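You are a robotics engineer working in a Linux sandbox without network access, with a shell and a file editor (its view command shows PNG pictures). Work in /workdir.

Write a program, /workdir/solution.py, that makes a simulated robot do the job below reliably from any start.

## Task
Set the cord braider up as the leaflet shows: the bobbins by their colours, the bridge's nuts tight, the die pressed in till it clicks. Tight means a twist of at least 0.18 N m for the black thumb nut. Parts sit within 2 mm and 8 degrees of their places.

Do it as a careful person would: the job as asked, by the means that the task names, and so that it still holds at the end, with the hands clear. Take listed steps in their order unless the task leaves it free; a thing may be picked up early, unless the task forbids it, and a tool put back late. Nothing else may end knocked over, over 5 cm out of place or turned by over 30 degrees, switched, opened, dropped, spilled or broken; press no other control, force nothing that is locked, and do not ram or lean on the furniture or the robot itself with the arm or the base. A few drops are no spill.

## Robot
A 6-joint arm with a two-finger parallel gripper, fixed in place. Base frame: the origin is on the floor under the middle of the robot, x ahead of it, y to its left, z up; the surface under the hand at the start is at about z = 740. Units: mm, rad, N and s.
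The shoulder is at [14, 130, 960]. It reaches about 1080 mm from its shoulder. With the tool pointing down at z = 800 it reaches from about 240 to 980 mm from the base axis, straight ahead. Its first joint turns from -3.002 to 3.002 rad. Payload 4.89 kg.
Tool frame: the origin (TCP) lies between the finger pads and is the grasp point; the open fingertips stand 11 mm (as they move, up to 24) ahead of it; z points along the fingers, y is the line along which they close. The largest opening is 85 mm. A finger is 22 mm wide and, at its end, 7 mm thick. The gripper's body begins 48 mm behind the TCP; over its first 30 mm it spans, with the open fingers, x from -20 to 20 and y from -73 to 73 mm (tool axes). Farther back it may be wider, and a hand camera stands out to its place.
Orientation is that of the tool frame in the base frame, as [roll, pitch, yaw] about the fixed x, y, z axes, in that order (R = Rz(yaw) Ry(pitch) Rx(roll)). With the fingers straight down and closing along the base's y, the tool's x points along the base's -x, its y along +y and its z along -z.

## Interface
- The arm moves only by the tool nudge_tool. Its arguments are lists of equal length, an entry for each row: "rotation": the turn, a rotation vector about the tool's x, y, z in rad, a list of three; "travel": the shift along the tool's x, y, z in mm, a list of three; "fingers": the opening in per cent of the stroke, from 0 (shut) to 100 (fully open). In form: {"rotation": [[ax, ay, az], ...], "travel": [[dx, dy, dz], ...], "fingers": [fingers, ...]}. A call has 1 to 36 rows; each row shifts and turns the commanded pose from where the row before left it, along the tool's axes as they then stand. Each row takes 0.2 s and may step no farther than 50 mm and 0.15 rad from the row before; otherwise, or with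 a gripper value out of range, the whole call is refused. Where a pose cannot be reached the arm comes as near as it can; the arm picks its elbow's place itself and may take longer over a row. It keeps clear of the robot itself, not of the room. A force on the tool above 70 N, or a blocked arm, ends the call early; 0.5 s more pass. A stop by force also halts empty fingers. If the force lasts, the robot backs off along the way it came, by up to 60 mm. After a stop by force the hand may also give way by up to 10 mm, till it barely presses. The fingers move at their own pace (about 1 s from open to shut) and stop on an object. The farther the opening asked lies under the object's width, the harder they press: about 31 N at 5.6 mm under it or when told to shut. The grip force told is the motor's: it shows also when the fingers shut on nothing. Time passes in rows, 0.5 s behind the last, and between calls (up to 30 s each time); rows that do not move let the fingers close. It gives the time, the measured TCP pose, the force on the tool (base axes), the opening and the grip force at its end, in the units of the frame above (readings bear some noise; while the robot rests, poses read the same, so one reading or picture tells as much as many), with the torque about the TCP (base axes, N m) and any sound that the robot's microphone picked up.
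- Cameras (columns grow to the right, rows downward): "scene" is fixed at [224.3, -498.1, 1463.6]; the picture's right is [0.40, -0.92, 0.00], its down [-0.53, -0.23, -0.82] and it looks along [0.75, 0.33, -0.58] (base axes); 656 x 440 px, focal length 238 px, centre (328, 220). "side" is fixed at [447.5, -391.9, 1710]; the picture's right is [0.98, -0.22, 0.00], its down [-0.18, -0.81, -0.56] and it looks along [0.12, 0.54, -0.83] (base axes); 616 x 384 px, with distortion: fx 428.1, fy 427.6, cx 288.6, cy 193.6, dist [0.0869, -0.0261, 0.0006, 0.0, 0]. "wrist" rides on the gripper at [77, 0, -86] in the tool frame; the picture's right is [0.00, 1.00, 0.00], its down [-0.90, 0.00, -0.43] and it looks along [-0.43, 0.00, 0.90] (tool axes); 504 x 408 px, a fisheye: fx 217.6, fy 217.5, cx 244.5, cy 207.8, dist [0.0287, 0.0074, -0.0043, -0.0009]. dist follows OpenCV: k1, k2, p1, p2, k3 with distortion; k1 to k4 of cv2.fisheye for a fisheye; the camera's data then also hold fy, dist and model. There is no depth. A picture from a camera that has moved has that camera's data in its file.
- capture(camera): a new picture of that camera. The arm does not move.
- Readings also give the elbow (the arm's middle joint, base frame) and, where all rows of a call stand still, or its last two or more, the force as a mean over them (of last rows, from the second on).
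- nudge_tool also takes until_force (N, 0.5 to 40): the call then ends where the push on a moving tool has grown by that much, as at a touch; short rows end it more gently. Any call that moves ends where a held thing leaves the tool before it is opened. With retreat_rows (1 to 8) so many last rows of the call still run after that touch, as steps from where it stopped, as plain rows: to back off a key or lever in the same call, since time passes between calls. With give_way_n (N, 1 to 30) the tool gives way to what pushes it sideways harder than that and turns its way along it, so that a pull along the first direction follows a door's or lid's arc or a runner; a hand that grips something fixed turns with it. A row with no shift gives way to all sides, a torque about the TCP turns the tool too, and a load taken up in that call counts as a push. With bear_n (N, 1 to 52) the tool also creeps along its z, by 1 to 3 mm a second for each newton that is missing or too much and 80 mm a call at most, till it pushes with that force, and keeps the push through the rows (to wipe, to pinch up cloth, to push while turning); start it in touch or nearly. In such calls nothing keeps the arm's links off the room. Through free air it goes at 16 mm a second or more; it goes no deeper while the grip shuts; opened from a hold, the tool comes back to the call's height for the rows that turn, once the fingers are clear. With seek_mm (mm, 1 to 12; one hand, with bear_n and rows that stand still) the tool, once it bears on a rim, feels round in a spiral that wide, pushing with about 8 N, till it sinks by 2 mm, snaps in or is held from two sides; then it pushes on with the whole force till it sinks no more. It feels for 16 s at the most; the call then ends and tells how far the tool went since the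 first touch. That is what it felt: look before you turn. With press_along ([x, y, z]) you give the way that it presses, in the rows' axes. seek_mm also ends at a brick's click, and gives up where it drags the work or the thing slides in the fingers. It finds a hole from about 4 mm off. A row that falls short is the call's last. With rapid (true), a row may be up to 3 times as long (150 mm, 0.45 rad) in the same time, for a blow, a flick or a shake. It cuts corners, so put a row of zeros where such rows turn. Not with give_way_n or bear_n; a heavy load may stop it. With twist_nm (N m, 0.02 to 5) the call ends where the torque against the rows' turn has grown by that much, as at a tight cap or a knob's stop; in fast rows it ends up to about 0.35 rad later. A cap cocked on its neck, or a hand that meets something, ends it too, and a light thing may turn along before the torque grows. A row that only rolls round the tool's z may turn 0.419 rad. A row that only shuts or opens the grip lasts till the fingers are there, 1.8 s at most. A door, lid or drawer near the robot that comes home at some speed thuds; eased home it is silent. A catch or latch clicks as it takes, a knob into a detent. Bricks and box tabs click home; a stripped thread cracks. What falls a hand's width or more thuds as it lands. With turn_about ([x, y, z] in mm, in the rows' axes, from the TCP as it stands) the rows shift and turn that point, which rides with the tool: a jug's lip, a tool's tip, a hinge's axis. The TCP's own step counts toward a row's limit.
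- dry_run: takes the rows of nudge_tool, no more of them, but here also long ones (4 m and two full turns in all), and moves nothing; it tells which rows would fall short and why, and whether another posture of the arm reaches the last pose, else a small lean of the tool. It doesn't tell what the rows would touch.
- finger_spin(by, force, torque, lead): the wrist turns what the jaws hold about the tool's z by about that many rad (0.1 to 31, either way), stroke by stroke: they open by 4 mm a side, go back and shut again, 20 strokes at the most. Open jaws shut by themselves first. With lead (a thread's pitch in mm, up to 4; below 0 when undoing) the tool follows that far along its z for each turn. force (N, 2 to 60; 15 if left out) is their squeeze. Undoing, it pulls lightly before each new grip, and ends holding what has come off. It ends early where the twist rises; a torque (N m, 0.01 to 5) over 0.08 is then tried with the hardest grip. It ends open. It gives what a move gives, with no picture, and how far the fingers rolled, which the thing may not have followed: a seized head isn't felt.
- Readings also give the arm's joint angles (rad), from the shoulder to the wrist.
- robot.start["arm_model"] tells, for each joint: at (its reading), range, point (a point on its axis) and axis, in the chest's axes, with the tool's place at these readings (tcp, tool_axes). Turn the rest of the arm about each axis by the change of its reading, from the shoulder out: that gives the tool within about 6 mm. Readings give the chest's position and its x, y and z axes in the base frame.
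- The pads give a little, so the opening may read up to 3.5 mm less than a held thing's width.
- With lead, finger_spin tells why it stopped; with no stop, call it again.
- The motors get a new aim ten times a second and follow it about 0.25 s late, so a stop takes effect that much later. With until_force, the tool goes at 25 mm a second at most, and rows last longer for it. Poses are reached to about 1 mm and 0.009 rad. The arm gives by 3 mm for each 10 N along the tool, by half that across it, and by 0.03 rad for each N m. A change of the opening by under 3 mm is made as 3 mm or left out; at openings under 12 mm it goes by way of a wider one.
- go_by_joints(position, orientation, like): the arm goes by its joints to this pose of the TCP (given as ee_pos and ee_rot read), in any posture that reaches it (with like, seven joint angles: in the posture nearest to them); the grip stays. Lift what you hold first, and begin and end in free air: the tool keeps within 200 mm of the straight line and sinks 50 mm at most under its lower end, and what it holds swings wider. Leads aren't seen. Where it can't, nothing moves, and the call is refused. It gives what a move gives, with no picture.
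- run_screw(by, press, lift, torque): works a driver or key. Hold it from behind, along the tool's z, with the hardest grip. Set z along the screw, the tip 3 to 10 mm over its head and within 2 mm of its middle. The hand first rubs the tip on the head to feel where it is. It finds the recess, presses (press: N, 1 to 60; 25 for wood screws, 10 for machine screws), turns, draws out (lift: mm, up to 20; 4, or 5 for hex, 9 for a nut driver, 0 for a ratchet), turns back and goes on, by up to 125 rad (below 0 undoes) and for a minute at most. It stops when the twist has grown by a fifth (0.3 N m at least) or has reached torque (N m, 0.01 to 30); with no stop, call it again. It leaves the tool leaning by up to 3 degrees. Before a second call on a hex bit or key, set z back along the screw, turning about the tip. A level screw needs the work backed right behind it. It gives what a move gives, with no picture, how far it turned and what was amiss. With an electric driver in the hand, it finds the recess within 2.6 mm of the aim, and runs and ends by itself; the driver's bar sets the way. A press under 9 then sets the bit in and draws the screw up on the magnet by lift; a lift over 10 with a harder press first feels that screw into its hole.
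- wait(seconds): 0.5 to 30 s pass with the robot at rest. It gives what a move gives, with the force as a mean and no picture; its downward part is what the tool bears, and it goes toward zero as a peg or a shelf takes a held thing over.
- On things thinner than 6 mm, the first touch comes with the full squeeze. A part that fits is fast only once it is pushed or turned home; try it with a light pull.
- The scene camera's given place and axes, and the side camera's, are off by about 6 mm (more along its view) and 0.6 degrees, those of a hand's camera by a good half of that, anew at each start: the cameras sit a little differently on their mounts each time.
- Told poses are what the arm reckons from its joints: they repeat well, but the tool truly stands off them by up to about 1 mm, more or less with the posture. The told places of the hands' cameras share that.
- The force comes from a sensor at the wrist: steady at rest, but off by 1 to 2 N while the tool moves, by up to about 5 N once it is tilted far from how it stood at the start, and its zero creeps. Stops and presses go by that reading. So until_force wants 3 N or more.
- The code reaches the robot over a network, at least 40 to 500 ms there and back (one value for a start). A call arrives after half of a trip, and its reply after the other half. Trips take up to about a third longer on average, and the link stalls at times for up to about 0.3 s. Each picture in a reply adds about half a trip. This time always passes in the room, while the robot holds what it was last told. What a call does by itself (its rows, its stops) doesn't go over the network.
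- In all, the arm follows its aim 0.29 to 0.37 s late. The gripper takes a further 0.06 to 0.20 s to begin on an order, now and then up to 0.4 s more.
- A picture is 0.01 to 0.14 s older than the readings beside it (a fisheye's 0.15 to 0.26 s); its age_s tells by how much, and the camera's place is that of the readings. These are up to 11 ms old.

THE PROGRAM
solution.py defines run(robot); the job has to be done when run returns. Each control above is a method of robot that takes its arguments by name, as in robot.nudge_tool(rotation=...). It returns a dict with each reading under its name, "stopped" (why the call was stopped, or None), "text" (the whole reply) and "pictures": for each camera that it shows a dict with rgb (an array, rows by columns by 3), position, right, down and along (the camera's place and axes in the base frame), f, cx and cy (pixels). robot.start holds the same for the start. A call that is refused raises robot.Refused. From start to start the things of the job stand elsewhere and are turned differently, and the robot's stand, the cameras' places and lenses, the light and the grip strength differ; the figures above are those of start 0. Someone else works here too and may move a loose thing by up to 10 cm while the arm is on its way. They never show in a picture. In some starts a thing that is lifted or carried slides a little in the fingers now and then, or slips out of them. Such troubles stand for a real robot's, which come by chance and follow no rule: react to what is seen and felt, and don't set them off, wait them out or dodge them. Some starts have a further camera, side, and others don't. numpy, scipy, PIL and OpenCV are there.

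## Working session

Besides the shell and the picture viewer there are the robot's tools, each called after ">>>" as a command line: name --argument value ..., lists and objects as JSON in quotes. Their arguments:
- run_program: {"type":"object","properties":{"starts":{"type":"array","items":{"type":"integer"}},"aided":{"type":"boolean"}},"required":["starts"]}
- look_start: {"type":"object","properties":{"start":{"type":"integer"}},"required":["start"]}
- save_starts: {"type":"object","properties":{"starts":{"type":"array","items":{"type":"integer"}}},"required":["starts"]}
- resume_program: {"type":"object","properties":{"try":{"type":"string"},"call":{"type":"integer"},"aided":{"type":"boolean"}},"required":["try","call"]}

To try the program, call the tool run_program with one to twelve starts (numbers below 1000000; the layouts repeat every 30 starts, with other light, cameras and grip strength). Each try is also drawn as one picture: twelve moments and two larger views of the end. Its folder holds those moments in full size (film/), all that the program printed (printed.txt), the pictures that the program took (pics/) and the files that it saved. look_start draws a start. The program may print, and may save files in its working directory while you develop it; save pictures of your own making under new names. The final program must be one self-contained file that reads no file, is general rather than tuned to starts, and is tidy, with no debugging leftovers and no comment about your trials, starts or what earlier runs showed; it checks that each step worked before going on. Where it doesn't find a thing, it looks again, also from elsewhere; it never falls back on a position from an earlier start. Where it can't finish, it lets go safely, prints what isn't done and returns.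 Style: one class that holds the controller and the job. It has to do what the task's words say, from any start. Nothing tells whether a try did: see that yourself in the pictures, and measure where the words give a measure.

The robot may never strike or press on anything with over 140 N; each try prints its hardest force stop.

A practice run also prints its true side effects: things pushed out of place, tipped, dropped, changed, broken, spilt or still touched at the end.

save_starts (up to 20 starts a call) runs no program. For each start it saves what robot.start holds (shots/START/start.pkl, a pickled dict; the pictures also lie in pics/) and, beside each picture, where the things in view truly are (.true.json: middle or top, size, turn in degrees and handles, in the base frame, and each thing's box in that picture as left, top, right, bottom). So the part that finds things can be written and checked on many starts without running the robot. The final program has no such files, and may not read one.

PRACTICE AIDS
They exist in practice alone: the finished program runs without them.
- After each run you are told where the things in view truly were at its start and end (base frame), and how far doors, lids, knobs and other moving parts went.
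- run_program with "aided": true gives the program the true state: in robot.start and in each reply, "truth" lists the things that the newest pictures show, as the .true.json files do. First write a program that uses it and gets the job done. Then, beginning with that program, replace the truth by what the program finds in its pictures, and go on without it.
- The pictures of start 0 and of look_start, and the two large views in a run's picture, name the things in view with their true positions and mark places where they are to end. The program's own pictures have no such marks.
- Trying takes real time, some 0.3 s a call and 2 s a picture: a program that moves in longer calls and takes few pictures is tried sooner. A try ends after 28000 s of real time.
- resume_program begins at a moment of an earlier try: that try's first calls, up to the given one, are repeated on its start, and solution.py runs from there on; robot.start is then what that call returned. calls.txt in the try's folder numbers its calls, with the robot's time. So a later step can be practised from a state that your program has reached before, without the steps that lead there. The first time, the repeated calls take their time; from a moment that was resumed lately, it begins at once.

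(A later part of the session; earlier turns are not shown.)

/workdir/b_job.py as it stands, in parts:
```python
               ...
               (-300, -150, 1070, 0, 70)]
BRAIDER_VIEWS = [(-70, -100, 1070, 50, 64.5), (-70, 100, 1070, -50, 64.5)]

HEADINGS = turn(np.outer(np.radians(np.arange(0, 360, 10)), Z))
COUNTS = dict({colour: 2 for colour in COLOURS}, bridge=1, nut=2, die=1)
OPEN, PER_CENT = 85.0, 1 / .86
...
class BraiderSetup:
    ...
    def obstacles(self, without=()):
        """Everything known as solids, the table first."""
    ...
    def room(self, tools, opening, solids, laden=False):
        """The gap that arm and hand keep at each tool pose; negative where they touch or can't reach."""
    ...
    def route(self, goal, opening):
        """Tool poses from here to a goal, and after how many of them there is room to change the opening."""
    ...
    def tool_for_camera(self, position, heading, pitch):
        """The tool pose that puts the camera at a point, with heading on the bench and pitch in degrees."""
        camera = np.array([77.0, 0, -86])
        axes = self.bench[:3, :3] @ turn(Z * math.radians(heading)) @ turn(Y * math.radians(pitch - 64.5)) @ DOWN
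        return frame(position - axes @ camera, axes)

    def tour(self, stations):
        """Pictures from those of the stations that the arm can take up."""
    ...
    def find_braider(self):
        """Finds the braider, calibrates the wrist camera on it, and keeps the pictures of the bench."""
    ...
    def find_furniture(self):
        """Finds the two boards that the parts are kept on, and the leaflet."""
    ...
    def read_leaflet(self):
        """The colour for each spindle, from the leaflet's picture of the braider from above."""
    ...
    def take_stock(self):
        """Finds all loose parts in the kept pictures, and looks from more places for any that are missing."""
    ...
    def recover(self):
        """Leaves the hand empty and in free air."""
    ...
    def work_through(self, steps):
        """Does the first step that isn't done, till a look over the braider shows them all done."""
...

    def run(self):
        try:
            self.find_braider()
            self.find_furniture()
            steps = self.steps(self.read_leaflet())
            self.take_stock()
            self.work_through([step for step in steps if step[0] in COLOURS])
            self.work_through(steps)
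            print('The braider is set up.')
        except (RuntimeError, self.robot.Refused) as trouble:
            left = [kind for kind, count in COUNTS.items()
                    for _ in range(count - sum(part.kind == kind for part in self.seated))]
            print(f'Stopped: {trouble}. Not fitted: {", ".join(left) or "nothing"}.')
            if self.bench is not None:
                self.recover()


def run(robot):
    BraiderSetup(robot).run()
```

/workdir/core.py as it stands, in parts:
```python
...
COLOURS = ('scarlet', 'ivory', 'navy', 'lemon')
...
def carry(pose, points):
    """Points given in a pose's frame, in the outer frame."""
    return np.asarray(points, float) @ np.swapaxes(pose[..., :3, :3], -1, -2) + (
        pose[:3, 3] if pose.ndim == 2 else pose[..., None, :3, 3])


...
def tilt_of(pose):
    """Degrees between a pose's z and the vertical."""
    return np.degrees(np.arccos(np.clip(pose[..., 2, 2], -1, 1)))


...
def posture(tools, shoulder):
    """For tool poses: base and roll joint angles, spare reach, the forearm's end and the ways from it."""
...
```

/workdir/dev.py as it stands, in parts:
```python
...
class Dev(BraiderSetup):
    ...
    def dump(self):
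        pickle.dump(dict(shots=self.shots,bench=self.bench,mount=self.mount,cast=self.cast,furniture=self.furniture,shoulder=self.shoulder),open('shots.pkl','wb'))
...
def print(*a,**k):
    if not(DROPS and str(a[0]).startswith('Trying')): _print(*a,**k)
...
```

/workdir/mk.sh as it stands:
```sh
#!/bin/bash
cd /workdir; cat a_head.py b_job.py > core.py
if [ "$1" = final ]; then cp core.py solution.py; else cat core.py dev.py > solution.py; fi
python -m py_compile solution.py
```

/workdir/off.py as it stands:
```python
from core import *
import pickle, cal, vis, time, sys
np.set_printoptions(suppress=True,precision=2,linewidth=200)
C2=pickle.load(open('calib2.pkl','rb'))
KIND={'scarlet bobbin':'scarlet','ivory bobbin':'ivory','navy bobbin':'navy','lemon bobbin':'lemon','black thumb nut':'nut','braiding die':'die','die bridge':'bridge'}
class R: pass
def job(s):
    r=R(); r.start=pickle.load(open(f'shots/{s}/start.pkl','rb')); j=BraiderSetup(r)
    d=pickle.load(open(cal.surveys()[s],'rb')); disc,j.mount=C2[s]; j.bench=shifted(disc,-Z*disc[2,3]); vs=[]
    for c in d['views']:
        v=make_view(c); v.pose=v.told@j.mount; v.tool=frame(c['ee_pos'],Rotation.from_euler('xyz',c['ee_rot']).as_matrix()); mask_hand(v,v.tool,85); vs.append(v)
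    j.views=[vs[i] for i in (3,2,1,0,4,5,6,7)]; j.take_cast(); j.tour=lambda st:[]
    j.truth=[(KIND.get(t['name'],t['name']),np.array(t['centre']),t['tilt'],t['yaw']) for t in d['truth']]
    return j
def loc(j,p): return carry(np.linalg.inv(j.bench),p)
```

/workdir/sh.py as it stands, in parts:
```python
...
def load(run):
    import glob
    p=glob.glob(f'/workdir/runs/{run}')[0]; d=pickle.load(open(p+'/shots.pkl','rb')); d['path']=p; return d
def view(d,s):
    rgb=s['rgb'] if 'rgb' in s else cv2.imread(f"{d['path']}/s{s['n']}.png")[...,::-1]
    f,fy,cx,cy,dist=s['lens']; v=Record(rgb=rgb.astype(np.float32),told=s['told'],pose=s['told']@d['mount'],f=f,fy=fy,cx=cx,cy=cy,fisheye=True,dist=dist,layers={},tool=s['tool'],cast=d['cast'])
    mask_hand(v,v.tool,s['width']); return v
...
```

View /workdir/runs/039_start132/film.png

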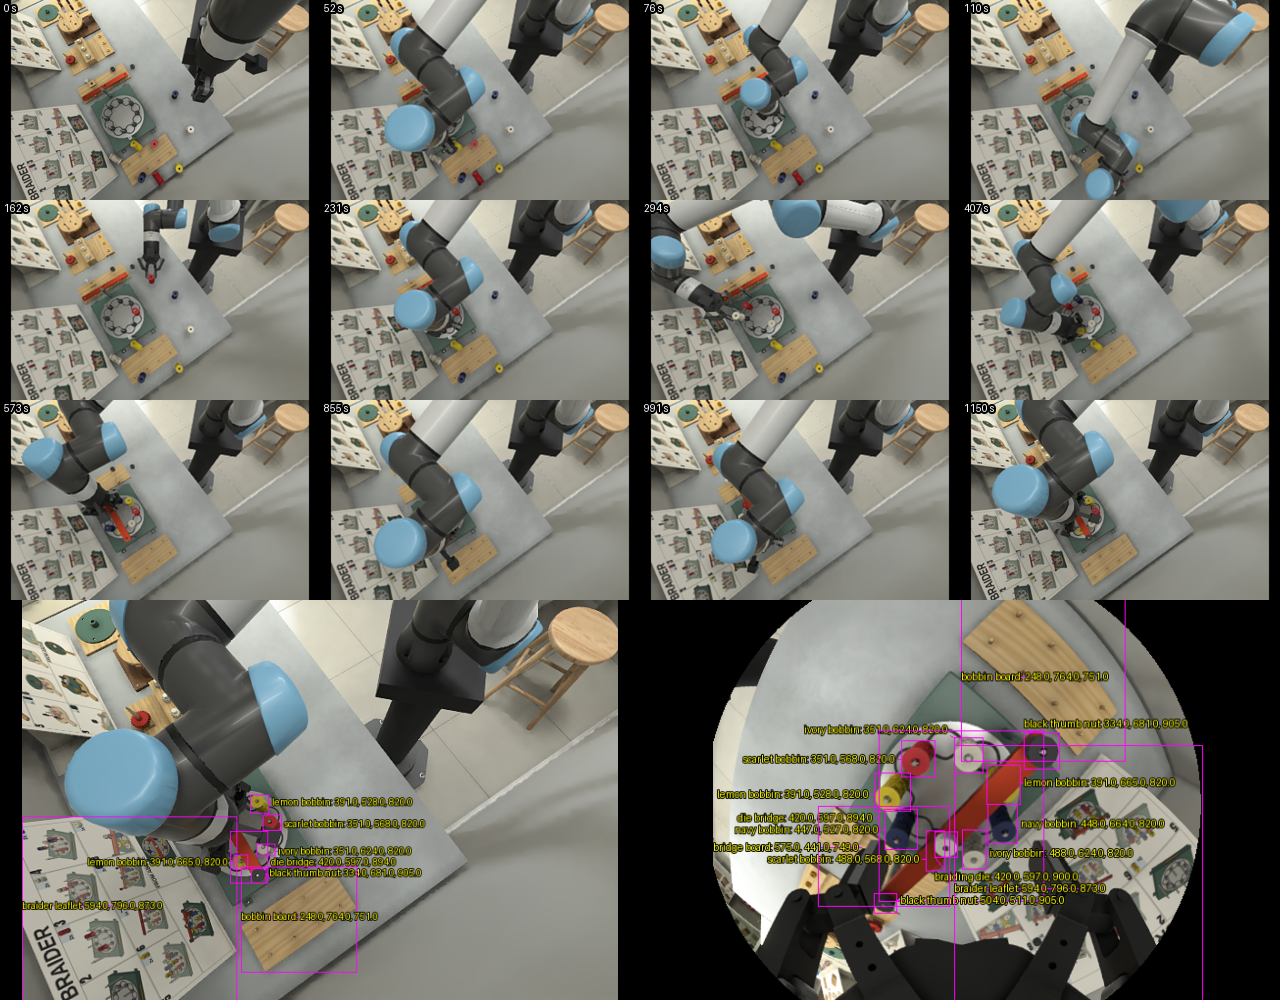

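```bash
cd /workdir; ls runs/039_start132 runs/039_start132/film; head -3 runs/039_start132/calls.txt
```

```text
runs/039_start132:
calls.txt
film
film.png
pics
printed.txt
solution.py

runs/039_start132/film:
00_0s.png
01_52s.png
02_76s.png
03_110s.png
04_162s.png
05_231s.png
06_294s.png
07_407s.png
08_573s.png
09_855s.png
10_991s.png
11_1150s.png
1 3.7 s nudge_tool
2 4.9 s wait
3 5.0 s capture
```

```bash
cd /workdir; python - <<'E'
s=open('b_job.py').read()
a=s.index("    def run(self):"); b=s.index("def run(robot):")
s=s[:a]+'''    def run(self):
        try:
            self.find_braider()
            self.find_furniture()
            steps = self.steps(self.read_leaflet())
            self.take_stock()
            self.work_through([step for step in steps if step[0] in COLOURS])
            self.work_through(steps)
            print('The braider is set up.')
        except (RuntimeError, self.robot.Refused) as trouble:
            left = [kind for kind, count in COUNTS.items()
                    for _ in range(count - sum(part.kind == kind for part in self.seated))]
            print(f'Stopped: {trouble}. Not fitted: {", ".join(left) or "nothing"}.')
        if self.furniture:
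            with contextlib.suppress(RuntimeError, self.robot.Refused):
                self.recover()
                self.tour([RESTING_VIEW])


'''+s[b:]
s=s.replace("BRAIDER_VIEWS = [(-70, -100, 1070, 50, 64.5), (-70, 100, 1070, -50, 64.5)]\n","BRAIDER_VIEWS = [(-70, -100, 1070, 50, 64.5), (-70, 100, 1070, -50, 64.5)]\nRESTING_VIEW = (-260, 0, 1200, 0, 64.5)\n")
open('b_job.py','w').write(s)
E
./mk.sh; cat res.py; sed -n '820,832p' runs/037_start47/calls.txt; wc -l runs/037_start47/calls.txt; head -2 runs/037_start47/calls.txt
cat > t29.py <<'E'
from off import *
for s in range(30):
    j=job(s); j.furniture,_=pickle.load(open(f'v/stock{s}.pkl','rb')); j.loose=[]
    *place,h,p=RESTING_VIEW
    t=j.tool_for_camera(carry(j.bench,place),h,p); b=BRAIDER_VIEWS[-1]; j.aim=j.tool=j.tool_for_camera(carry(j.bench,b[:3]),*b[3:])
    print(s,j.room(t[None],OPEN,j.obstacles())[0],posture(t[None],j.shoulder).spare.round(),len(j.route(t,OPEN)[0]),end=' | ')
E
OMP_NUM_THREADS=1 python t29.py
```

```text
# usage: res.py RUN CALL [last kind to fit] -> solution.py that resumes with that run's knowledge
import sys,pickle,subprocess,numpy as np,cv2,base64,zlib
subprocess.run('./mk.sh',shell=True)
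R_,n=sys.argv[1],int(sys.argv[2]); upto=int(sys.argv[3]) if len(sys.argv)>3 else 12
from sh import *
d=load(R_); s=[s for s in d['shots'] if s['n']<=n][-1]
first=[q for q in d['shots'] if 'find_braider' in q['tag']]; s1=max(d['shots'],key=lambda q:len(q['loose']))
fv=[shaded(view(d,q),spheres_of(solids_of_parts([Record(kind=k,pose=p) for k,p in s1['loose']]))) for q in first]
fv=[{**vars(v),'layers':{},'rgb':v.rgb.astype(np.uint8),'clear':v.clear.astype(np.uint8)} for v in fv]
blob=base64.b64encode(zlib.compress(pickle.dumps(fv))).decode()
pat=[l for l in open(d['path']+'/log.txt') if 'read_leaflet ->' in l][0].split('(')[1].split(')')[0].split(', ')
L=lambda a:f'np.array({a.tolist()})'
open('solution.py','a').write(f'''
def run(robot):
    import zlib,base64
    j=Dev(_Spy(robot)); j.bench,j.mount,j.cast={L(d['bench'])},{L(d['mount'])},{L(d['cast'])}
    j.furniture={{{', '.join(f"'{k}':{L(v)}" for k,v in d['furniture'].items())}}}
    j.first_views=[Record(**dict(v,rgb=v['rgb'].astype(np.float32),clear=v['clear'].astype(np.float32))) for v in pickle.loads(zlib.decompress(base64.b64decode("{blob}")))]
    j.opening=OPEN if j.width>80 else round(j.width)
    steps=j.steps({pat})
    done=[{', '.join(L(p) for k,p in s['seated'])}]
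    j.seated=[Record(kind=k,pose=p,seat=p,match=1) for k,p in steps if any(apart(p,q)<3 for q in done)]
    try:
        j.recover(); j.look_round(); j.work_through(steps[:{upto}])
        print('done')
    except Exception: print(traceback.format_exc()[-600:]); j.robot.log(traceback.format_exc())
    j.dump(); print('calls',j.robot.n,'time',j.robot.t)
''')
820 2102.0 s nudge_tool
821 2103.2 s wait
822 2103.3 s capture
823 2105.9 s nudge_tool
824 2107.0 s wait
825 2107.1 s capture
826 2109.8 s nudge_tool
827 2110.9 s wait
828 2111.0 s capture
829 2116.9 s nudge_tool
830 2118.0 s wait
831 2118.2 s capture
832 2121.6 s nudge_tool
979 runs/037_start47/calls.txt
1 4.5 s nudge_tool
2 5.6 s wait
0 25.0 [202.] 7 | 1 25.0 [232.] 7 | 2 25.0 [190.] 7 | 3 25.0 [213.] 7 | 4 25.0 [184.] 7 | 5 25.0 [230.] 7 | 6 25.0 [238.] 7 | 7 25.0 [208.] 7 | 8 25.0 [225.] 7 | 9 25.0 [188.] 7 | 10 25.0 [204.] 7 | 11 25.0 [223.] 7 | 12 25.0 [232.] 7 | 13 25.0 [238.] 7 | 14 25.0 [231.] 7 | 15 25.0 [235.] 7 | 16 25.0 [241.] 7 | 17 25.0 [213.] 7 | 18 25.0 [233.] 7 | 19 25.0 [203.] 7 | 20 25.0 [228.] 7 | 21 25.0 [201.] 7 | 22 25.0 [185.] 7 | 23 25.0 [140.] 7 | 24 25.0 [184.] 7 | 25 25.0 [218.] 7 | 26 25.0 [202.] 7 | 27 25.0 [230.] 7 | 28 25.0 [187.] 7 | 29 25.0 [228.] 7 | 
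```

```bash
cd /workdir; python res.py 033_start47 85 && python -m py_compile solution.py && grep -n "^    done=" solution.py | grep -o "np.array" | wc -l && wc -c solution.py
```

```text
8
4034844 solution.py
```

>>> resume_program --try "037_start47" --call 828 --aided true

```text
start 47: the program ran to its end; ended at 2904 s after 319 calls; force stops 0; side effects: none; picture: runs/040_start47/film.png
truly, at the start (base frame, mm): scarlet bobbin middle [301.0, 783.0, 776.0], turned -143.0 degrees; ivory bobbin middle [194.0, 783.0, 776.0], turned 63.0 degrees; navy bobbin middle [354.0, 906.0, 776.0], turned 153.0 degrees; lemon bobbin middle [367.0, 760.0, 768.0], turned 4.0 degrees; ivory bobbin middle [397.0, 836.0, 776.0], turned 39.0 degrees; scarlet bobbin middle [256.0, 896.0, 755.0], turned -128.0 degrees; lemon bobbin middle [207.0, 859.0, 768.0], turned -150.0 degrees; navy bobbin middle [205.0, 717.0, 776.0], turned 74.0 degrees; die bridge middle [591.0, 495.0, 762.0], turned 45.0 degrees; black thumb nut middle [446.0, 441.0, 747.0], turned 3.0 degrees; black thumb nut middle [619.0, 404.0, 751.0], turned -37.0 degrees; braiding die middle [708.0, 469.0, 749.0], turned 116.0 degrees
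truly, at the end (base frame, mm): scarlet bobbin middle [386.0, 603.0, 820.0], turned -142.0 degrees; ivory bobbin middle [523.0, 660.0, 820.0], turned 65.0 degrees; navy bobbin middle [483.0, 700.0, 820.0], turned 144.0 degrees; lemon bobbin middle [426.0, 563.0, 820.0], turned -72.0 degrees; ivory bobbin middle [386.0, 660.0, 820.0], turned 22.0 degrees; scarlet bobbin middle [523.0, 603.0, 820.0], turned 15.0 degrees; lemon bobbin middle [427.0, 700.0, 820.0], turned -113.0 degrees; navy bobbin middle [483.0, 563.0, 820.0], turned -86.0 degrees; die bridge middle [455.0, 632.0, 894.0], turned -45.0 degrees; black thumb nut middle [540.0, 547.0, 905.0], turned 28.0 degrees; black thumb nut middle [370.0, 716.0, 905.0], turned -10.0 degrees; braiding die middle [455.0, 632.0, 900.0], turned 116.0 degrees; bobbin board middle [283.0, 799.0, 751.0], turned -45.0 degrees; braider leaflet middle [635.0, 813.0, 873.0], turned -44.0 degrees; bridge board middle [610.0, 476.0, 749.0], turned -45.0 degrees
done
calls 319 time 2903.5
```

```bash
cd /workdir; grep -E "HEARD|RAISED|turn_bridge|take_off|lay_over|press_home|sees (die|bridge)|>> fit" runs/040_start47/log.txt | cut -c1-230
```

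```text
[18 2136s]  >> fit (bridge, [  0.   0. 894.]T0)
[22 2146s]      sees bridge True 0.79 [0.72 0.27 0.27] ERR[0.78 0.27 0.27] T0/0
[115 2262s]      sees bridge True 0.82 [-0.37  0.6  -0.2 ] ERR[-0.66  0.9  -0.2 ] T0/0
[201 2371s]      sees bridge True 0.82 [ 0.01  0.58 -0.04] ERR[ 0.11  0.91 -0.04] T0/0
[217 2394s]      sees bridge True 0.85 [-0.09  1.88 -0.57] ERR[-0.26  1.48 -0.57] T0/0
[217 2394s]  >> fit (nut, [   0. -120.  905.]T0)
[248 2620s]  >> fit (nut, [ -0. 120. 905.]T0)
[279 2844s]  >> fit (die, [  0.   0. 901.]T0)
[293 2868s]      sees die True 0.60 [ 0.01 -0.31  0.07] ERR[ 0.11 -0.15  0.08] T0/0
[305 2885s]      . nudge_ 2 0.0 {'bear_n': 24} pos [454.7 632.  922.4] F [-2.3 -3.6 19.4] Tz 0.03 w 21.6 g 38.7 q6 1.358  HEARD snap 
[309 2889s]      sees die True 0.69 [ 0.26  1.06 -0.15] ERR[0.08 0.66 0.85] T0/0
[309 2889s]   press_home -> None   cpu0
```

```bash
cd /workdir; awk '/>> fit \(bridge/,/>> fit \(nut/' runs/040_start47/log.txt | grep -v -E "\. nudge_ [0-9]+ [0-9.]+  pos" | cut -c1-210 | head -90
```

```text
[18 2136s]  >> fit (bridge, [  0.   0. 894.]T0)
[18 2136s]   plan_grasp -> {tool=[-266.1 -193.   767.8]T180 lift=50 width=24 tilt=0 seats=True} ERR[ 0.07 -0.    0.  ] T0/0  cpu0
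[22 2146s]      sees bridge True 0.79 [0.72 0.27 0.27] ERR[0.78 0.27 0.27] T0/0
[25 2151s]      . nudge_ 1 40.697674418604656 {'until_force': 6} pos [403.2 307.3 767.7] F [0.8 0.6 1. ] Tz 0.05 w 34.4 g 0.0 q6 0.609   
[27 2155s]      . nudge_ 2 0.0 {'until_force': 20} pos [403.5 307.4 817.4] F [ 0.5 -0.5 -0.8] Tz 0.03 w 24.0 g 38.5 q6 0.609   
[27 2155s]   pick -> None   cpu0
[30 2160s]    check_grip -> False ERR[ 0.72 -0.67  0.98] T0/0  cpu0
[32 2162s]   hover -> [  0.   0. 894.]T0   cpu0
[33 2164s]      . nudge_ 1 0.0 {'until_force': 5} pos [454.1 632.7 937.6] F [ 0.3 -0.6 -0.4] Tz 0.03 w 24.0 g 38.7 q6 1.623 stopped in row 1: the force on the tool changed by as much as was asked; the commanded
[33 2164s]   lower -> 20.69   cpu0
[37 2167s]    check_grip -> True ERR[-1.79  2.14 -0.27] T4/0  cpu0
[40 2169s]    check_grip -> True ERR[-2.41  2.29  1.35] T10/4  cpu0
[43 2172s]    check_grip -> True ERR[-1.98  1.4  -8.17] T0/5  cpu0
[44 2173s]   hover -> [  0.   0. 894.]T0   cpu0
[45 2175s]      . nudge_ 1 0.0 {'until_force': 5} pos [453.8 632.5 937.9] F [-1.6  0.7 -1.1] Tz 0.03 w 24.0 g 39.0 q6 1.651 stopped in row 1: the force on the tool changed by as much as was asked; the commanded
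[45 2175s]   lower -> 11.82   cpu0
[49 2178s]    check_grip -> True ERR[ 1.11 -1.08 -6.88] T8/0  cpu0
[52 2181s]    check_grip -> False ERR[ 2.44 -1.59 -7.13] T1/8  cpu0
[54 2183s]   hover -> [  0.    1.5 894. ]T0   cpu0
[55 2185s]      . nudge_ 1 0.0 {'until_force': 5} pos [448.6 638.4 938.8] F [0.9 0.  1.4] Tz 0.03 w 24.0 g 39.2 q6 1.7 stopped in row 1: the force on the tool changed by as much as was asked; the commanded pose
[55 2185s]   lower -> 14.41   cpu0
[59 2188s]    check_grip -> True ERR[ 3.1  -3.11 -8.21] T9/0  cpu0
[62 2192s]    check_grip -> False ERR[ 3.59 -3.23 -6.9 ] T1/8  cpu0
[64 2194s]   hover -> [ -0.   -1.5 894. ]T0   cpu0
[65 2195s]      . nudge_ 1 0.0 {'until_force': 5} pos [445.1 641.3 938.2] F [0.6 0.5 0.9] Tz 0.05 w 24.0 g 39.1 q6 1.765 stopped in row 1: the force on the tool changed by as much as was asked; the commanded po
[65 2195s]   lower -> 15.29   cpu0
[69 2198s]    check_grip -> True ERR[ 4.62 -4.75 -4.36] T5/0  cpu0
[72 2202s]    check_grip -> False ERR[ 4.77 -5.6  -2.2 ] T2/6  cpu0
[74 2204s]   hover -> [  1.5  -0.  894. ]T0   cpu0
[75 2205s]      . nudge_ 1 0.0 {'until_force': 5} pos [442.9 645.7 937.6] F [1.  0.3 2.1] Tz 0.03 w 24.0 g 38.9 q6 1.826 stopped in row 1: the force on the tool changed by as much as was asked; the commanded po
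[75 2205s]   lower -> 20.84   cpu0
[79 2208s]    check_grip -> True ERR[ 5.5  -5.72 -5.98] T1/0  cpu0
[82 2211s]    check_grip -> False ERR[ 6.34 -6.12 -5.38] T1/1  cpu0
[84 2213s]   hover -> [ -1.5   0.  894. ]T0   cpu0
[85 2214s]      . nudge_ 1 0.0 {'until_force': 5} pos [441.3 644.  937.7] F [0.5 0.2 1.8] Tz 0.07 w 24.0 g 39.0 q6 1.824 stopped in row 1: the force on the tool changed by as much as was asked; the commanded po
[85 2214s]   lower -> 16.50   cpu0
[86 2215s]   >> set_down ()
[88 2216s]    check_grip -> False ERR[ 5.62 -6.64 -5.25] T1/0  cpu0
[88 2216s]    plan_spot -> [-260. -200.  746.]T0   cpu0
[90 2224s]      . nudge_ 2 0.0 {'until_force': 3} pos [394.7 309.  766.4] F [ 0.4 -0.7  2.3] Tz 0.08 w 24.0 g 38.8 q6 0.742 stopped in row 2: the force on the tool changed by as much as was asked; the commanded
[90 2224s]    lower -> 6.35   cpu0
[111 2252s]     take_stock -> None N=12
      {kind=bridge pose=[-264.7 -194.   744. ]T0} 0.78 ERR[-0.29  0.3   0.  ] T0/0 
      {kind=nut pose=[-220.1  120.5  747. ]T0} 0.90 ERR[-0.08  0.22  0.  ] T0/0 
      {kind=nut pose=[-219.8 -119.7  747. ]T0} 0.88 ERR[0.01 0.54 0.  ] T0/0 
      {kind=die pose=[-219.5    0.3  749.2]T0} 0.79 ERR[-0.59 -0.35  0.23] T0/0  cpu5
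[111 2252s]    look_round -> None   cpu5
[111 2252s]   set_down -> None   cpu6
[111 2252s]   plan_grasp -> {tool=[-264.7 -194.   767.8]T180 lift=50 width=24 tilt=0 seats=True} ERR[-0.29  0.3   0.  ] T0/0  cpu0
[115 2262s]      sees bridge True 0.82 [-0.37  0.6  -0.2 ] ERR[-0.66  0.9  -0.2 ] T0/0
[117 2265s]      . nudge_ 1 40.697674418604656 {'until_force': 6} pos [404.7 308.  767.3] F [ 0.  -0.7  1.5] Tz 0.04 w 34.8 g 0.0 q6 0.613   
[119 2269s]      . nudge_ 2 0.0 {'until_force': 20} pos [404.8 308.  817.2] F [ 0.6 -0.6 -0.8] Tz 0.02 w 24.0 g 38.9 q6 0.613   
[119 2269s]   pick -> None   cpu0
[122 2275s]    check_grip -> True ERR[ 1.86 -1.37 -1.68] T4/1  cpu0
[125 2277s]    check_grip -> True ERR[ 1.27 -1.27 -5.64] T1/4  cpu0
[128 2280s]    check_grip -> False ERR[ 1.46 -1.36 -5.89] T0/5  cpu0
[130 2282s]   hover -> [  0.   0. 894.]T0   cpu1
[131 2283s]      . nudge_ 1 0.0 {'until_force': 5} pos [452.3 634.8 938.5] F [ 0.9 -1.4  1.2] Tz 0.0 w 24.0 g 39.0 q6 1.651 stopped in row 1: the force on the tool changed by as much as was asked; the commanded
[131 2283s]   lower -> 15.30   cpu0
[135 2286s]    check_grip -> True ERR[ 0.68 -1.46 -6.15] T6/0  cpu0
[138 2289s]    check_grip -> False ERR[ 1.97 -2.06 -7.11] T1/6  cpu0
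[139 2290s]   hover -> [  0.   0. 894.]T0   cpu0
[140 2292s]      . nudge_ 1 0.0 {'until_force': 5} pos [449.1 636.4 938.6] F [1.2 0.  0.4] Tz 0.0 w 24.0 g 38.9 q6 1.702 stopped in row 1: the force on the tool changed by as much as was asked; the commanded po
[140 2292s]   lower -> 14.25   cpu0
[144 2295s]    check_grip -> False ERR[ 3.41 -2.96 -8.09] T1/0  cpu0
[145 2296s]   hover -> [  0.    1.5 894. ]T0   cpu0
[146 2298s]      . nudge_ 1 0.0 {'until_force': 5} pos [448.4 639.1 938.9] F [ 0.6 -0.1  2.4] Tz 0.08 w 24.0 g 38.5 q6 1.691 stopped in row 1: the force on the tool changed by as much as was asked; the commande
[146 2298s]   lower -> 13.54   cpu0
[150 2301s]    check_grip -> True ERR[ 3.45 -2.76 -9.57] T9/0  cpu0
[153 2303s]    check_grip -> False ERR[ 3.53 -3.75 -7.18] T1/9  cpu0
[155 2306s]   hover -> [ -0.   -1.5 894. ]T0   cpu0
[156 2307s]      . nudge_ 1 0.0 {'until_force': 5} pos [445.2 640.9 937.3] F [ 0.6 -0.4  1.7] Tz 0.09 w 24.0 g 38.8 q6 1.761 stopped in row 1: the force on the tool changed by as much as was asked; the commande
[156 2307s]   lower -> 14.37   cpu0
[160 2310s]    check_grip -> True ERR[ 2.72 -3.11 -6.71] T8/0  cpu0
[163 2314s]    check_grip -> False ERR[ 4.49 -4.63 -3.41] T0/8  cpu0
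[164 2315s]   hover -> [  1.5  -0.  894. ]T0   cpu0
[165 2316s]      . nudge_ 1 0.0 {'until_force': 5} pos [443.1 645.8 936.7] F [0.4 0.1 2.4] Tz 0.08 w 24.0 g 38.2 q6 1.82 stopped in row 1: the force on the tool changed by as much as was asked; the commanded po
[165 2316s]   lower -> 19.10   cpu0
[169 2319s]    check_grip -> False ERR[ 6.15 -6.46 -5.41] T1/0  cpu0
[170 2320s]   hover -> [ -1.5   0.  894. ]T0   cpu0
[171 2322s]      . nudge_ 1 0.0 {'until_force': 5} pos [439.8 644.6 936.7] F [0.  0.8 1.2] Tz 0.05 w 24.0 g 39.0 q6 1.822 stopped in row 1: the force on the tool changed by as much as was asked; the commanded p
[171 2322s]   lower -> 16.23   cpu0
[172 2323s]   >> set_down ()
[174 2324s]    check_grip -> False ERR[ 6.71 -6.69 -5.06] T1/0  cpu0
[174 2324s]    plan_spot -> [-260. -200.  746.]T0   cpu0
[176 2331s]      . nudge_ 2 0.0 {'until_force': 3} pos [392.  310.2 766.3] F [ 0.  -0.6  2.3] Tz 0.11 w 24.0 g 38.9 q6 0.749 stopped in row 2: the force on the tool changed by as much as was asked; the commande
[176 2331s]    lower -> 7.14   cpu0
[197 2361s]     take_stock -> None N=12
      {kind=bridge pose=[-265.8 -191.4  744. ]T0} 0.77 ERR[0.09 0.33 0.  ] T0/0 
      {kind=nut pose=[-220.3  120.1  747. ]T0} 0.90 ERR[ 0.14 -0.21  0.  ] T0/0 
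```

```bash
cd /workdir; sed -n 60,95p dev.py | cut -c1-260; cat > t30.py <<'E'
from t11 import *
d=load('040_start47'); ims=[]
for n in (30,37,122,212):
    c=[s for s in d['shots'] if s['tag'].endswith('check_grip')]; s=min(c,key=lambda s:abs(s['n']-n)); v=view(d,s)
    t=[t for t in s['truth'] if t['name']=='die bridge'][0]; print(s['n'],s.keys(),t)
    im=v.rgb.copy(); im[v.clear==0]*=.6; ims.append(im.astype(np.uint8))
cv2.imwrite('v/x.png',np.vstack([np.hstack(ims[:2]),np.hstack(ims[2:])])[...,::-1])
E
OMP_NUM_THREADS=1 python t30.py
```

```text
        if DROPS: return
        n=len(self.seated); seated=list(self.seated); k=len(self.shots); self.recent=[]; super().review()
        self.robot.log('  review',n,len(self.seated),[f'{p.kind}{support(self.unhidden(self.recent[:3],p.pose[:3,3],[p]),p.kind,p.pose):.2f}' for p in seated])
    def __init__(self,robot):
        self.shots=[]; self.stack=[]; super().__init__(robot)
    def tr(self,kind,pose):
        c=[t for t in (self.robot.truth or []) if _KIND.get(t['name'])==kind]
        if not c: return ''
        t=min(c,key=lambda t:np.linalg.norm(np.array(t['centre'])-pose[:3,3]))
        return f"ERR{pose[:3,3]-np.array(t['centre'])} T{tilt_of(pose):.0f}/{t['tilt']}"
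    def look(self):
        v=self.last=super().look(); self.recent=getattr(self,'recent',[])[-8:]+[v]
        cv2.imwrite(f's{self.robot.n}.png',v.rgb.astype(np.uint8)[...,::-1])
        self.shots.append(dict(n=self.robot.n,tag='/'.join(self.stack),told=v.told,tool=v.tool,width=self.width,lens=(v.f,v.fy,v.cx,v.cy,v.dist),truth=self.robot.truth,
            held=self.held and (self.held.kind,self.held.grip.copy()),loose=[(p.kind,p.pose.copy()) for p in self.loose],seated=[(p.kind,p.pose.copy()) for p in self.seated]))
        return v
    def dump(self):
        pickle.dump(dict(shots=self.shots,bench=self.bench,mount=self.mount,cast=self.cast,furniture=self.furniture,shoulder=self.shoulder),open('shots.pkl','wb'))
def _wrap(name):
    base=getattr(BraiderSetup,name)
    def f(self,*a,**k):
        self.stack.append(name); self.dbg=None; c=_time.process_time(); ind=' '*len(self.stack)
        if name in('fit','set_down','make_way','take_off'): self.robot.log(ind+'>>',name,_short(self,a))
        try:
            r=base(self,*a,**k); x=''
            if name=='check_grip' and self.held: x=self.tr(self.held.kind,self.tool@self.held.grip)
            if name=='inspect': x=_short(self,a[0])+self.tr(a[0].kind,a[0].pose)
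            if name=='plan_grasp' and r: x=self.tr(r.part.kind,r.part.pose)
            if name=='is_seated': x=self.tr(a[0],a[1])
            if name=='take_stock': x=f'N={len(self.loose)+len(self.seated)}'+' '.join(f'\n      {_short(self,p)} {getattr(p,"match",0):.2f} {self.tr(p.kind,p.pose)}' for p in self.loose)
            self.robot.log(ind+name,'->',_short(self,r),x,'' if self.dbg is None or name=='read_leaflet' else 'dbg '+_short(self,tuple(d if getattr(d,'shape',0)!=(4,4) else np.r_[d[:3,3],np.degrees(Rotation.from_matrix(d[:3,:3]).as_rotvec())] for d in self.dbg
            self.dbg=None
            if name=='fit': self.dump()
            return r
        except RuntimeError as e:
            self.robot.log(ind+name,'RAISED',e,_short(self,self.dbg) if self.dbg is not None else ''); self.dbg=None; raise
30 dict_keys(['n', 'tag', 'told', 'tool', 'width', 'lens', 'truth', 'held', 'loose', 'seated']) {'name': 'die bridge', 'centre': [454.0, 632.0, 930.0], 'size': [264.0, 24.0, 8.0], 'yaw': -45.0, 'tilt': 0, 'foot_top_z': [925.0, 935.0]}
37 dict_keys(['n', 'tag', 'told', 'tool', 'width', 'lens', 'truth', 'held', 'loose', 'seated']) {'name': 'die bridge', 'centre': [453.0, 632.0, 929.0], 'size': [264.0, 24.0, 8.0], 'yaw': -45.0, 'tilt': 0, 'foot_top_z': [925.0, 933.0]}
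122 dict_keys(['n', 'tag', 'told', 'tool', 'width', 'lens', 'truth', 'held', 'loose', 'seated']) {'name': 'die bridge', 'centre': [453.0, 631.0, 930.0], 'size': [264.0, 24.0, 8.0], 'yaw': -45.0, 'tilt': 1, 'foot_top_z': [924.0, 935.0]}
211 dict_keys(['n', 'tag', 'told', 'tool', 'width', 'lens', 'truth', 'held', 'loose', 'seated']) {'name': 'die bridge', 'centre': [457.0, 630.0, 929.0], 'size': [264.0, 24.0, 8.0], 'yaw': -45.0, 'tilt': 5, 'foot_top_z': [914.0, 943.0]}
```

View /workdir/v/x.png

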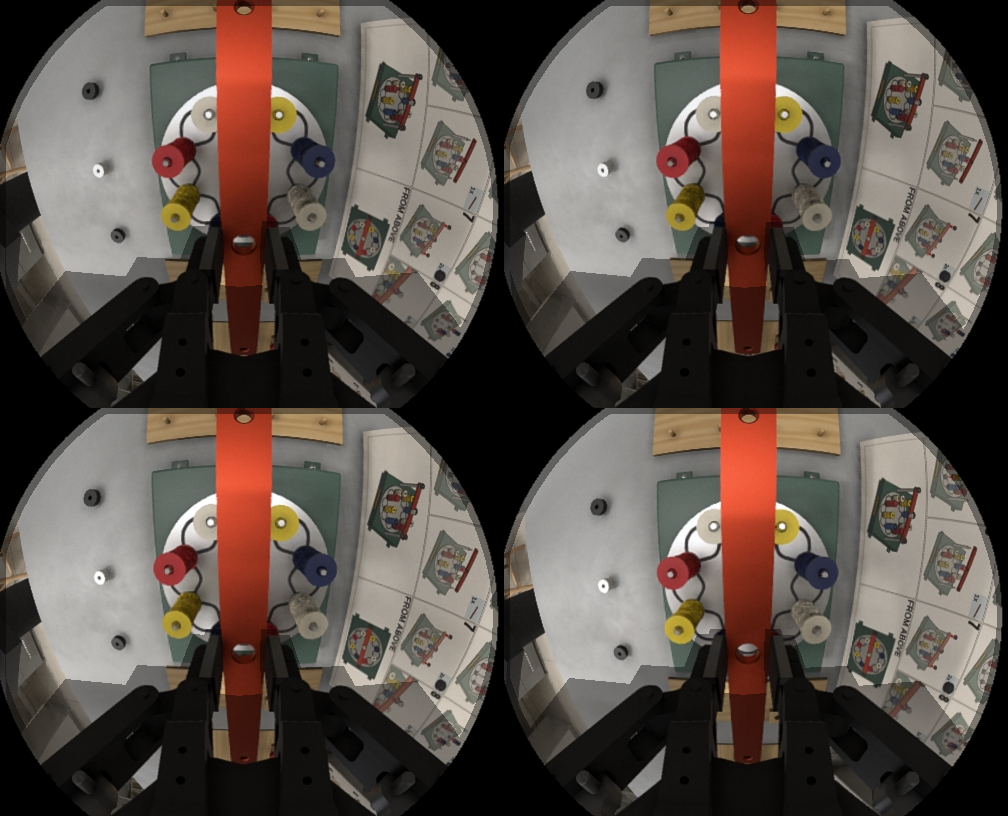

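```bash
cd /workdir; cat > t31.py <<'E'
from t11 import *
import core,glob
cases=[]
for run in sorted(glob.glob('runs/*/shots.pkl')):
    run=run.split('/')[1]
    if int(run[:3])<20: continue
    try: d=load(run)
    except Exception: continue
    for s in d['shots']:
        if s['tag'].endswith('check_grip') and s['held'] and s['held'][0]=='bridge' and s['truth']:
            t=[t for t in s['truth'] if t['name']=='die bridge']
            if not t or t[0]['centre'][2]<900: continue
            s=dict(s,rgb=view(d,s).rgb.astype(np.uint8)); cases.append((run,{k:d[k] for k in('mount','cast','bench')},s,t[0]))
pickle.dump(cases,open('v/bridge_cases.pkl','wb')); print(len(cases))
for run,d,s,t in cases:
    g=s['held'][1]; p=s['tool']@g
    print(run,s['n'],'pitch',np.degrees(np.arcsin(g[2,0])).round(),'grip',g[:3,3].round(1),'err along/z',((p[:3,3]-t['centre'])@s['tool'][:3,0]).round(1),(p[2,3]-t['centre'][2]).round(1),'tilt',tilt_of(p).round(1),t['tilt'],np.diff(t['foot_top_z']))
E
OMP_NUM_THREADS=1 python t31.py
```

```text
75
020_start0 226 pitch 18.0 grip [-0.3  0.  16.2] err along/z -0.3 0.0 tilt 0.1 0 [9.]
020_start16 255 pitch 8.0 grip [-0.1  0.  16.4] err along/z 1.6 0.0 tilt 0.1 0 [10.]
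020_start16 258 pitch 7.0 grip [-1.   0.  20.4] err along/z 1.1 -4.3 tilt 0.1 0 [9.]
020_start23 194 pitch 18.0 grip [ 0.2  0.  16.7] err along/z 0.5 0.2 tilt 0.1 0 [8.]
020_start28 398 pitch -18.0 grip [ 0.   0.  15.7] err along/z 1.3 0.7 tilt 0.3 0 [9.]
020_start4 186 pitch 25.0 grip [ 0.  -0.  15.7] err along/z -0.3 0.0 tilt 0.2 0 [9.]
020_start4 189 pitch 25.0 grip [-1.7  0.  19.3] err along/z -2.2 -4.1 tilt 0.2 1 [10.]
020_start4 196 pitch 25.0 grip [-1.6  0.  19.3] err along/z -2.0 -4.3 tilt 0.2 1 [11.]
020_start4 203 pitch 25.0 grip [-1.6  0.  19.3] err along/z -2.0 -4.2 tilt 0.2 4 [25.]
020_start4 206 pitch 24.0 grip [-5.7 -0.  24.8] err along/z -6.1 -10.6 tilt 0.2 5 [29.]
022_start12 270 pitch 15.0 grip [-0.5  0.  16.5] err along/z -0.4 -0.3 tilt 0.1 0 [9.]
022_start22 209 pitch -10.0 grip [-0.   0.  16.7] err along/z -2.1 -0.7 tilt 0.1 0 [9.]
022_start24 184 pitch 15.0 grip [ 0.6  0.  16. ] err along/z -0.9 -0.3 tilt 0.2 0 [9.]
022_start27 230 pitch 15.0 grip [ 0.6  0.  16.6] err along/z 0.4 0.6 tilt 0.0 0 [8.]
022_start27 237 pitch 15.0 grip [ 1.1  0.  19.5] err along/z 0.5 -2.5 tilt 0.0 3 [20.]
022_start4 184 pitch 25.0 grip [ 0.3 -0.  15.9] err along/z -1.0 0.4 tilt 0.3 0 [10.]
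022_start4 191 pitch 25.0 grip [-0.5  0.  18.2] err along/z -2.1 -2.1 tilt 0.4 0 [9.]
022_start8 185 pitch 2.0 grip [ 0.6 -0.  16.3] err along/z 1.6 -0.4 tilt 0.1 0 [9.]
022_start8 188 pitch 1.0 grip [-1.7 -0.  20.3] err along/z -1.4 -4.3 tilt 0.1 2 [17.]
022_start8 194 pitch -0.0 grip [-2.4 -0.  19.8] err along/z -2.1 -3.5 tilt 0.1 0 [8.]
026_start32 256 pitch -15.0 grip [ 0.8  0.  15.7] err along/z 1.2 3.6 tilt 0.3 0 [9.]
026_start32 259 pitch -15.0 grip [-0.   0.  20.6] err along/z 0.7 -0.5 tilt 0.3 0 [9.]
026_start35 257 pitch 8.0 grip [-0.1  0.  16.5] err along/z 0.6 0.5 tilt 0.3 0 [9.]
026_start39 235 pitch 15.0 grip [ 0.1  0.  16.2] err along/z 0.8 -0.2 tilt 0.2 0 [9.]
026_start45 198 pitch -8.0 grip [ 0.1  0.  15.7] err along/z 0.4 0.6 tilt 0.2 0 [9.]
026_start46 222 pitch 8.0 grip [ 0.3  0.  16.5] err along/z 0.1 0.5 tilt 0.1 0 [9.]
026_start49 341 pitch -15.0 grip [-0.1  0.  16.7] err along/z 0.4 0.0 tilt 0.2 1 [10.]
026_start53 197 pitch 18.0 grip [-0.5  0.  16.3] err along/z 0.5 -0.0 tilt 0.2 0 [9.]
026_start58 220 pitch -15.0 grip [ 0.1  0.  15.4] err along/z 0.2 0.1 tilt 0.1 0 [9.]
028_start31 274 pitch -12.0 grip [ 0.7  0.  16.9] err along/z 1.2 -0.7 tilt 0.4 1 [12.]
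028_start31 280 pitch -13.0 grip [ 2.4  0.  16.9] err along/z 3.2 -0.7 tilt 0.1 0 [8.]
028_start31 286 pitch -12.0 grip [ 0.9  0.  19.3] err along/z 1.3 -3.0 tilt 0.2 0 [10.]
028_start36 193 pitch 8.0 grip [-0.  0. 16.] err along/z 1.6 0.3 tilt 0.5 0 [10.]
028_start37 344 pitch -15.0 grip [ 0.  0. 17.] err along/z -0.6 -1.0 tilt 0.1 0 [9.]
028_start41 440 pitch -8.0 grip [ 0.4  0.  16.6] err along/z 1.3 -0.0 tilt 0.3 0 [8.]
031_start33 90 pitch -0.0 grip [ 0.   0.  24.1] err along/z 0.4 -1.8 tilt 0.3 1 [12.]
031_start33 97 pitch -3.0 grip [-2.5  0.  27.1] err along/z -2.3 -5.2 tilt 0.2 0 [9.]
031_start33 100 pitch -6.0 grip [-2.   0.  26.6] err along/z -1.8 -3.7 tilt 0.1 4 [27.]
031_start33 107 pitch -8.0 grip [-2.3 -0.  27.6] err along/z -2.6 -5.5 tilt 0.1 1 [12.]
031_start33 110 pitch -12.0 grip [-1.2 -0.  26.1] err along/z -1.2 -3.9 tilt 0.1 4 [25.]
031_start33 117 pitch -13.0 grip [-0.5  0.  27.1] err along/z -0.8 -4.7 tilt 0.2 1 [10.]
031_start33 120 pitch -17.0 grip [-1.   0.  25.7] err along/z -1.1 -2.7 tilt 0.3 3 [24.]
032_start30 376 pitch -8.0 grip [ 0.   0.  16.2] err along/z 1.2 0.5 tilt 0.4 0 [9.]
032_start30 379 pitch -7.0 grip [-1.3 -0.  22.1] err along/z 0.5 -6.4 tilt 0.4 1 [14.]
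032_start48 424 pitch 12.0 grip [ 0.8 -0.  16.6] err along/z 0.7 -0.1 tilt 0.1 0 [9.]
033_start47 62 pitch -15.0 grip [-0.7  0.  21.8] err along/z 2.1 -0.6 tilt 89.7 90 [24.]
033_start47 115 pitch -0.0 grip [ 0.1 -0.  23.2] err along/z 0.2 0.1 tilt 0.1 180 [8.]
033_start47 118 pitch -2.0 grip [-0.7  0.  27.7] err along/z -0.6 -5.1 tilt 0.4 178 [18.]
040_start47 30 pitch -0.0 grip [-0.6  0.  23.4] err along/z -0.2 0.5 tilt 0.4 0 [10.]
040_start47 37 pitch 1.0 grip [-1.4  0.  22.9] err along/z -1.6 0.8 tilt 0.2 0 [8.]
040_start47 40 pitch -3.0 grip [ 3.   0.  23.9] err along/z 2.7 -0.2 tilt 0.3 4 [28.]
040_start47 43 pitch 6.0 grip [ 3.7  0.  22.4] err along/z 3.9 1.2 tilt 0.2 5 [33.]
040_start47 49 pitch 6.0 grip [ 3.1  0.  31.9] err along/z 3.3 -8.8 tilt 0.3 0 [9.]
040_start47 52 pitch 14.0 grip [-1.1  0.  30.4] err along/z -0.8 -6.2 tilt 0.4 8 [45.]
040_start47 59 pitch 12.0 grip [-1.3  0.  31.4] err along/z -1.2 -7.5 tilt 0.3 0 [10.]
040_start47 62 pitch 21.0 grip [-2.7  0.  32.4] err along/z -2.7 -7.1 tilt 0.1 8 [46.]
040_start47 69 pitch 22.0 grip [-2.   0.  31.9] err along/z -2.0 -6.6 tilt 0.2 0 [8.]
040_start47 72 pitch 27.0 grip [-4.6  0.  30.5] err along/z -4.8 -3.9 tilt 0.1 6 [34.]
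040_start47 79 pitch 29.0 grip [-5.3  0.  29. ] err along/z -5.8 -1.7 tilt 0.1 0 [10.]
040_start47 82 pitch 28.0 grip [-3.6  0.  33. ] err along/z -4.7 -5.6 tilt 0.1 1 [13.]
040_start47 88 pitch 27.0 grip [-4.1  0.  33. ] err along/z -4.9 -5.8 tilt 0.1 0 [10.]
040_start47 122 pitch -0.0 grip [ 0.3  0.  23.5] err along/z 0.7 -0.2 tilt 0.5 1 [11.]
040_start47 125 pitch 4.0 grip [-2.7  0.  25. ] err along/z -1.7 -1.1 tilt 0.4 4 [29.]
040_start47 128 pitch 5.0 grip [-2.4  0.  29.5] err along/z -1.4 -5.9 tilt 0.1 5 [30.]
040_start47 135 pitch 5.0 grip [-2.4  0.  29.5] err along/z -1.9 -6.1 tilt 0.4 0 [10.]
040_start47 138 pitch 11.0 grip [-1.5  0.  29.5] err along/z -0.8 -5.3 tilt 0.1 6 [37.]
040_start47 144 pitch 12.0 grip [-2.2  0.  31.5] err along/z -2.3 -7.2 tilt 0.2 0 [9.]
040_start47 150 pitch 11.0 grip [-2.6  0.  32.5] err along/z -2.4 -9.1 tilt 0.2 0 [9.]
040_start47 153 pitch 20.0 grip [-2.7  0.  33. ] err along/z -2.3 -8.1 tilt 0.3 9 [51.]
040_start47 160 pitch 21.0 grip [-2.8  0.  32. ] err along/z -2.2 -7.8 tilt 0.3 0 [9.]
040_start47 163 pitch 29.0 grip [-2.   0.  30.6] err along/z -1.3 -5.9 tilt 0.2 8 [43.]
040_start47 169 pitch 28.0 grip [-4.7  0.  29.3] err along/z -4.7 -2.6 tilt 0.0 0 [9.]
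040_start47 174 pitch 28.0 grip [-5.3  0.  32.8] err along/z -5.6 -5.7 tilt 0.3 0 [9.]
040_start47 208 pitch -0.0 grip [-0.9  0.  23.3] err along/z -0.3 0.4 tilt 0.3 0 [10.]
040_start47 211 pitch -4.0 grip [ 2.2 -0.  22.8] err along/z 2.6 0.8 tilt 0.0 5 [29.]
```

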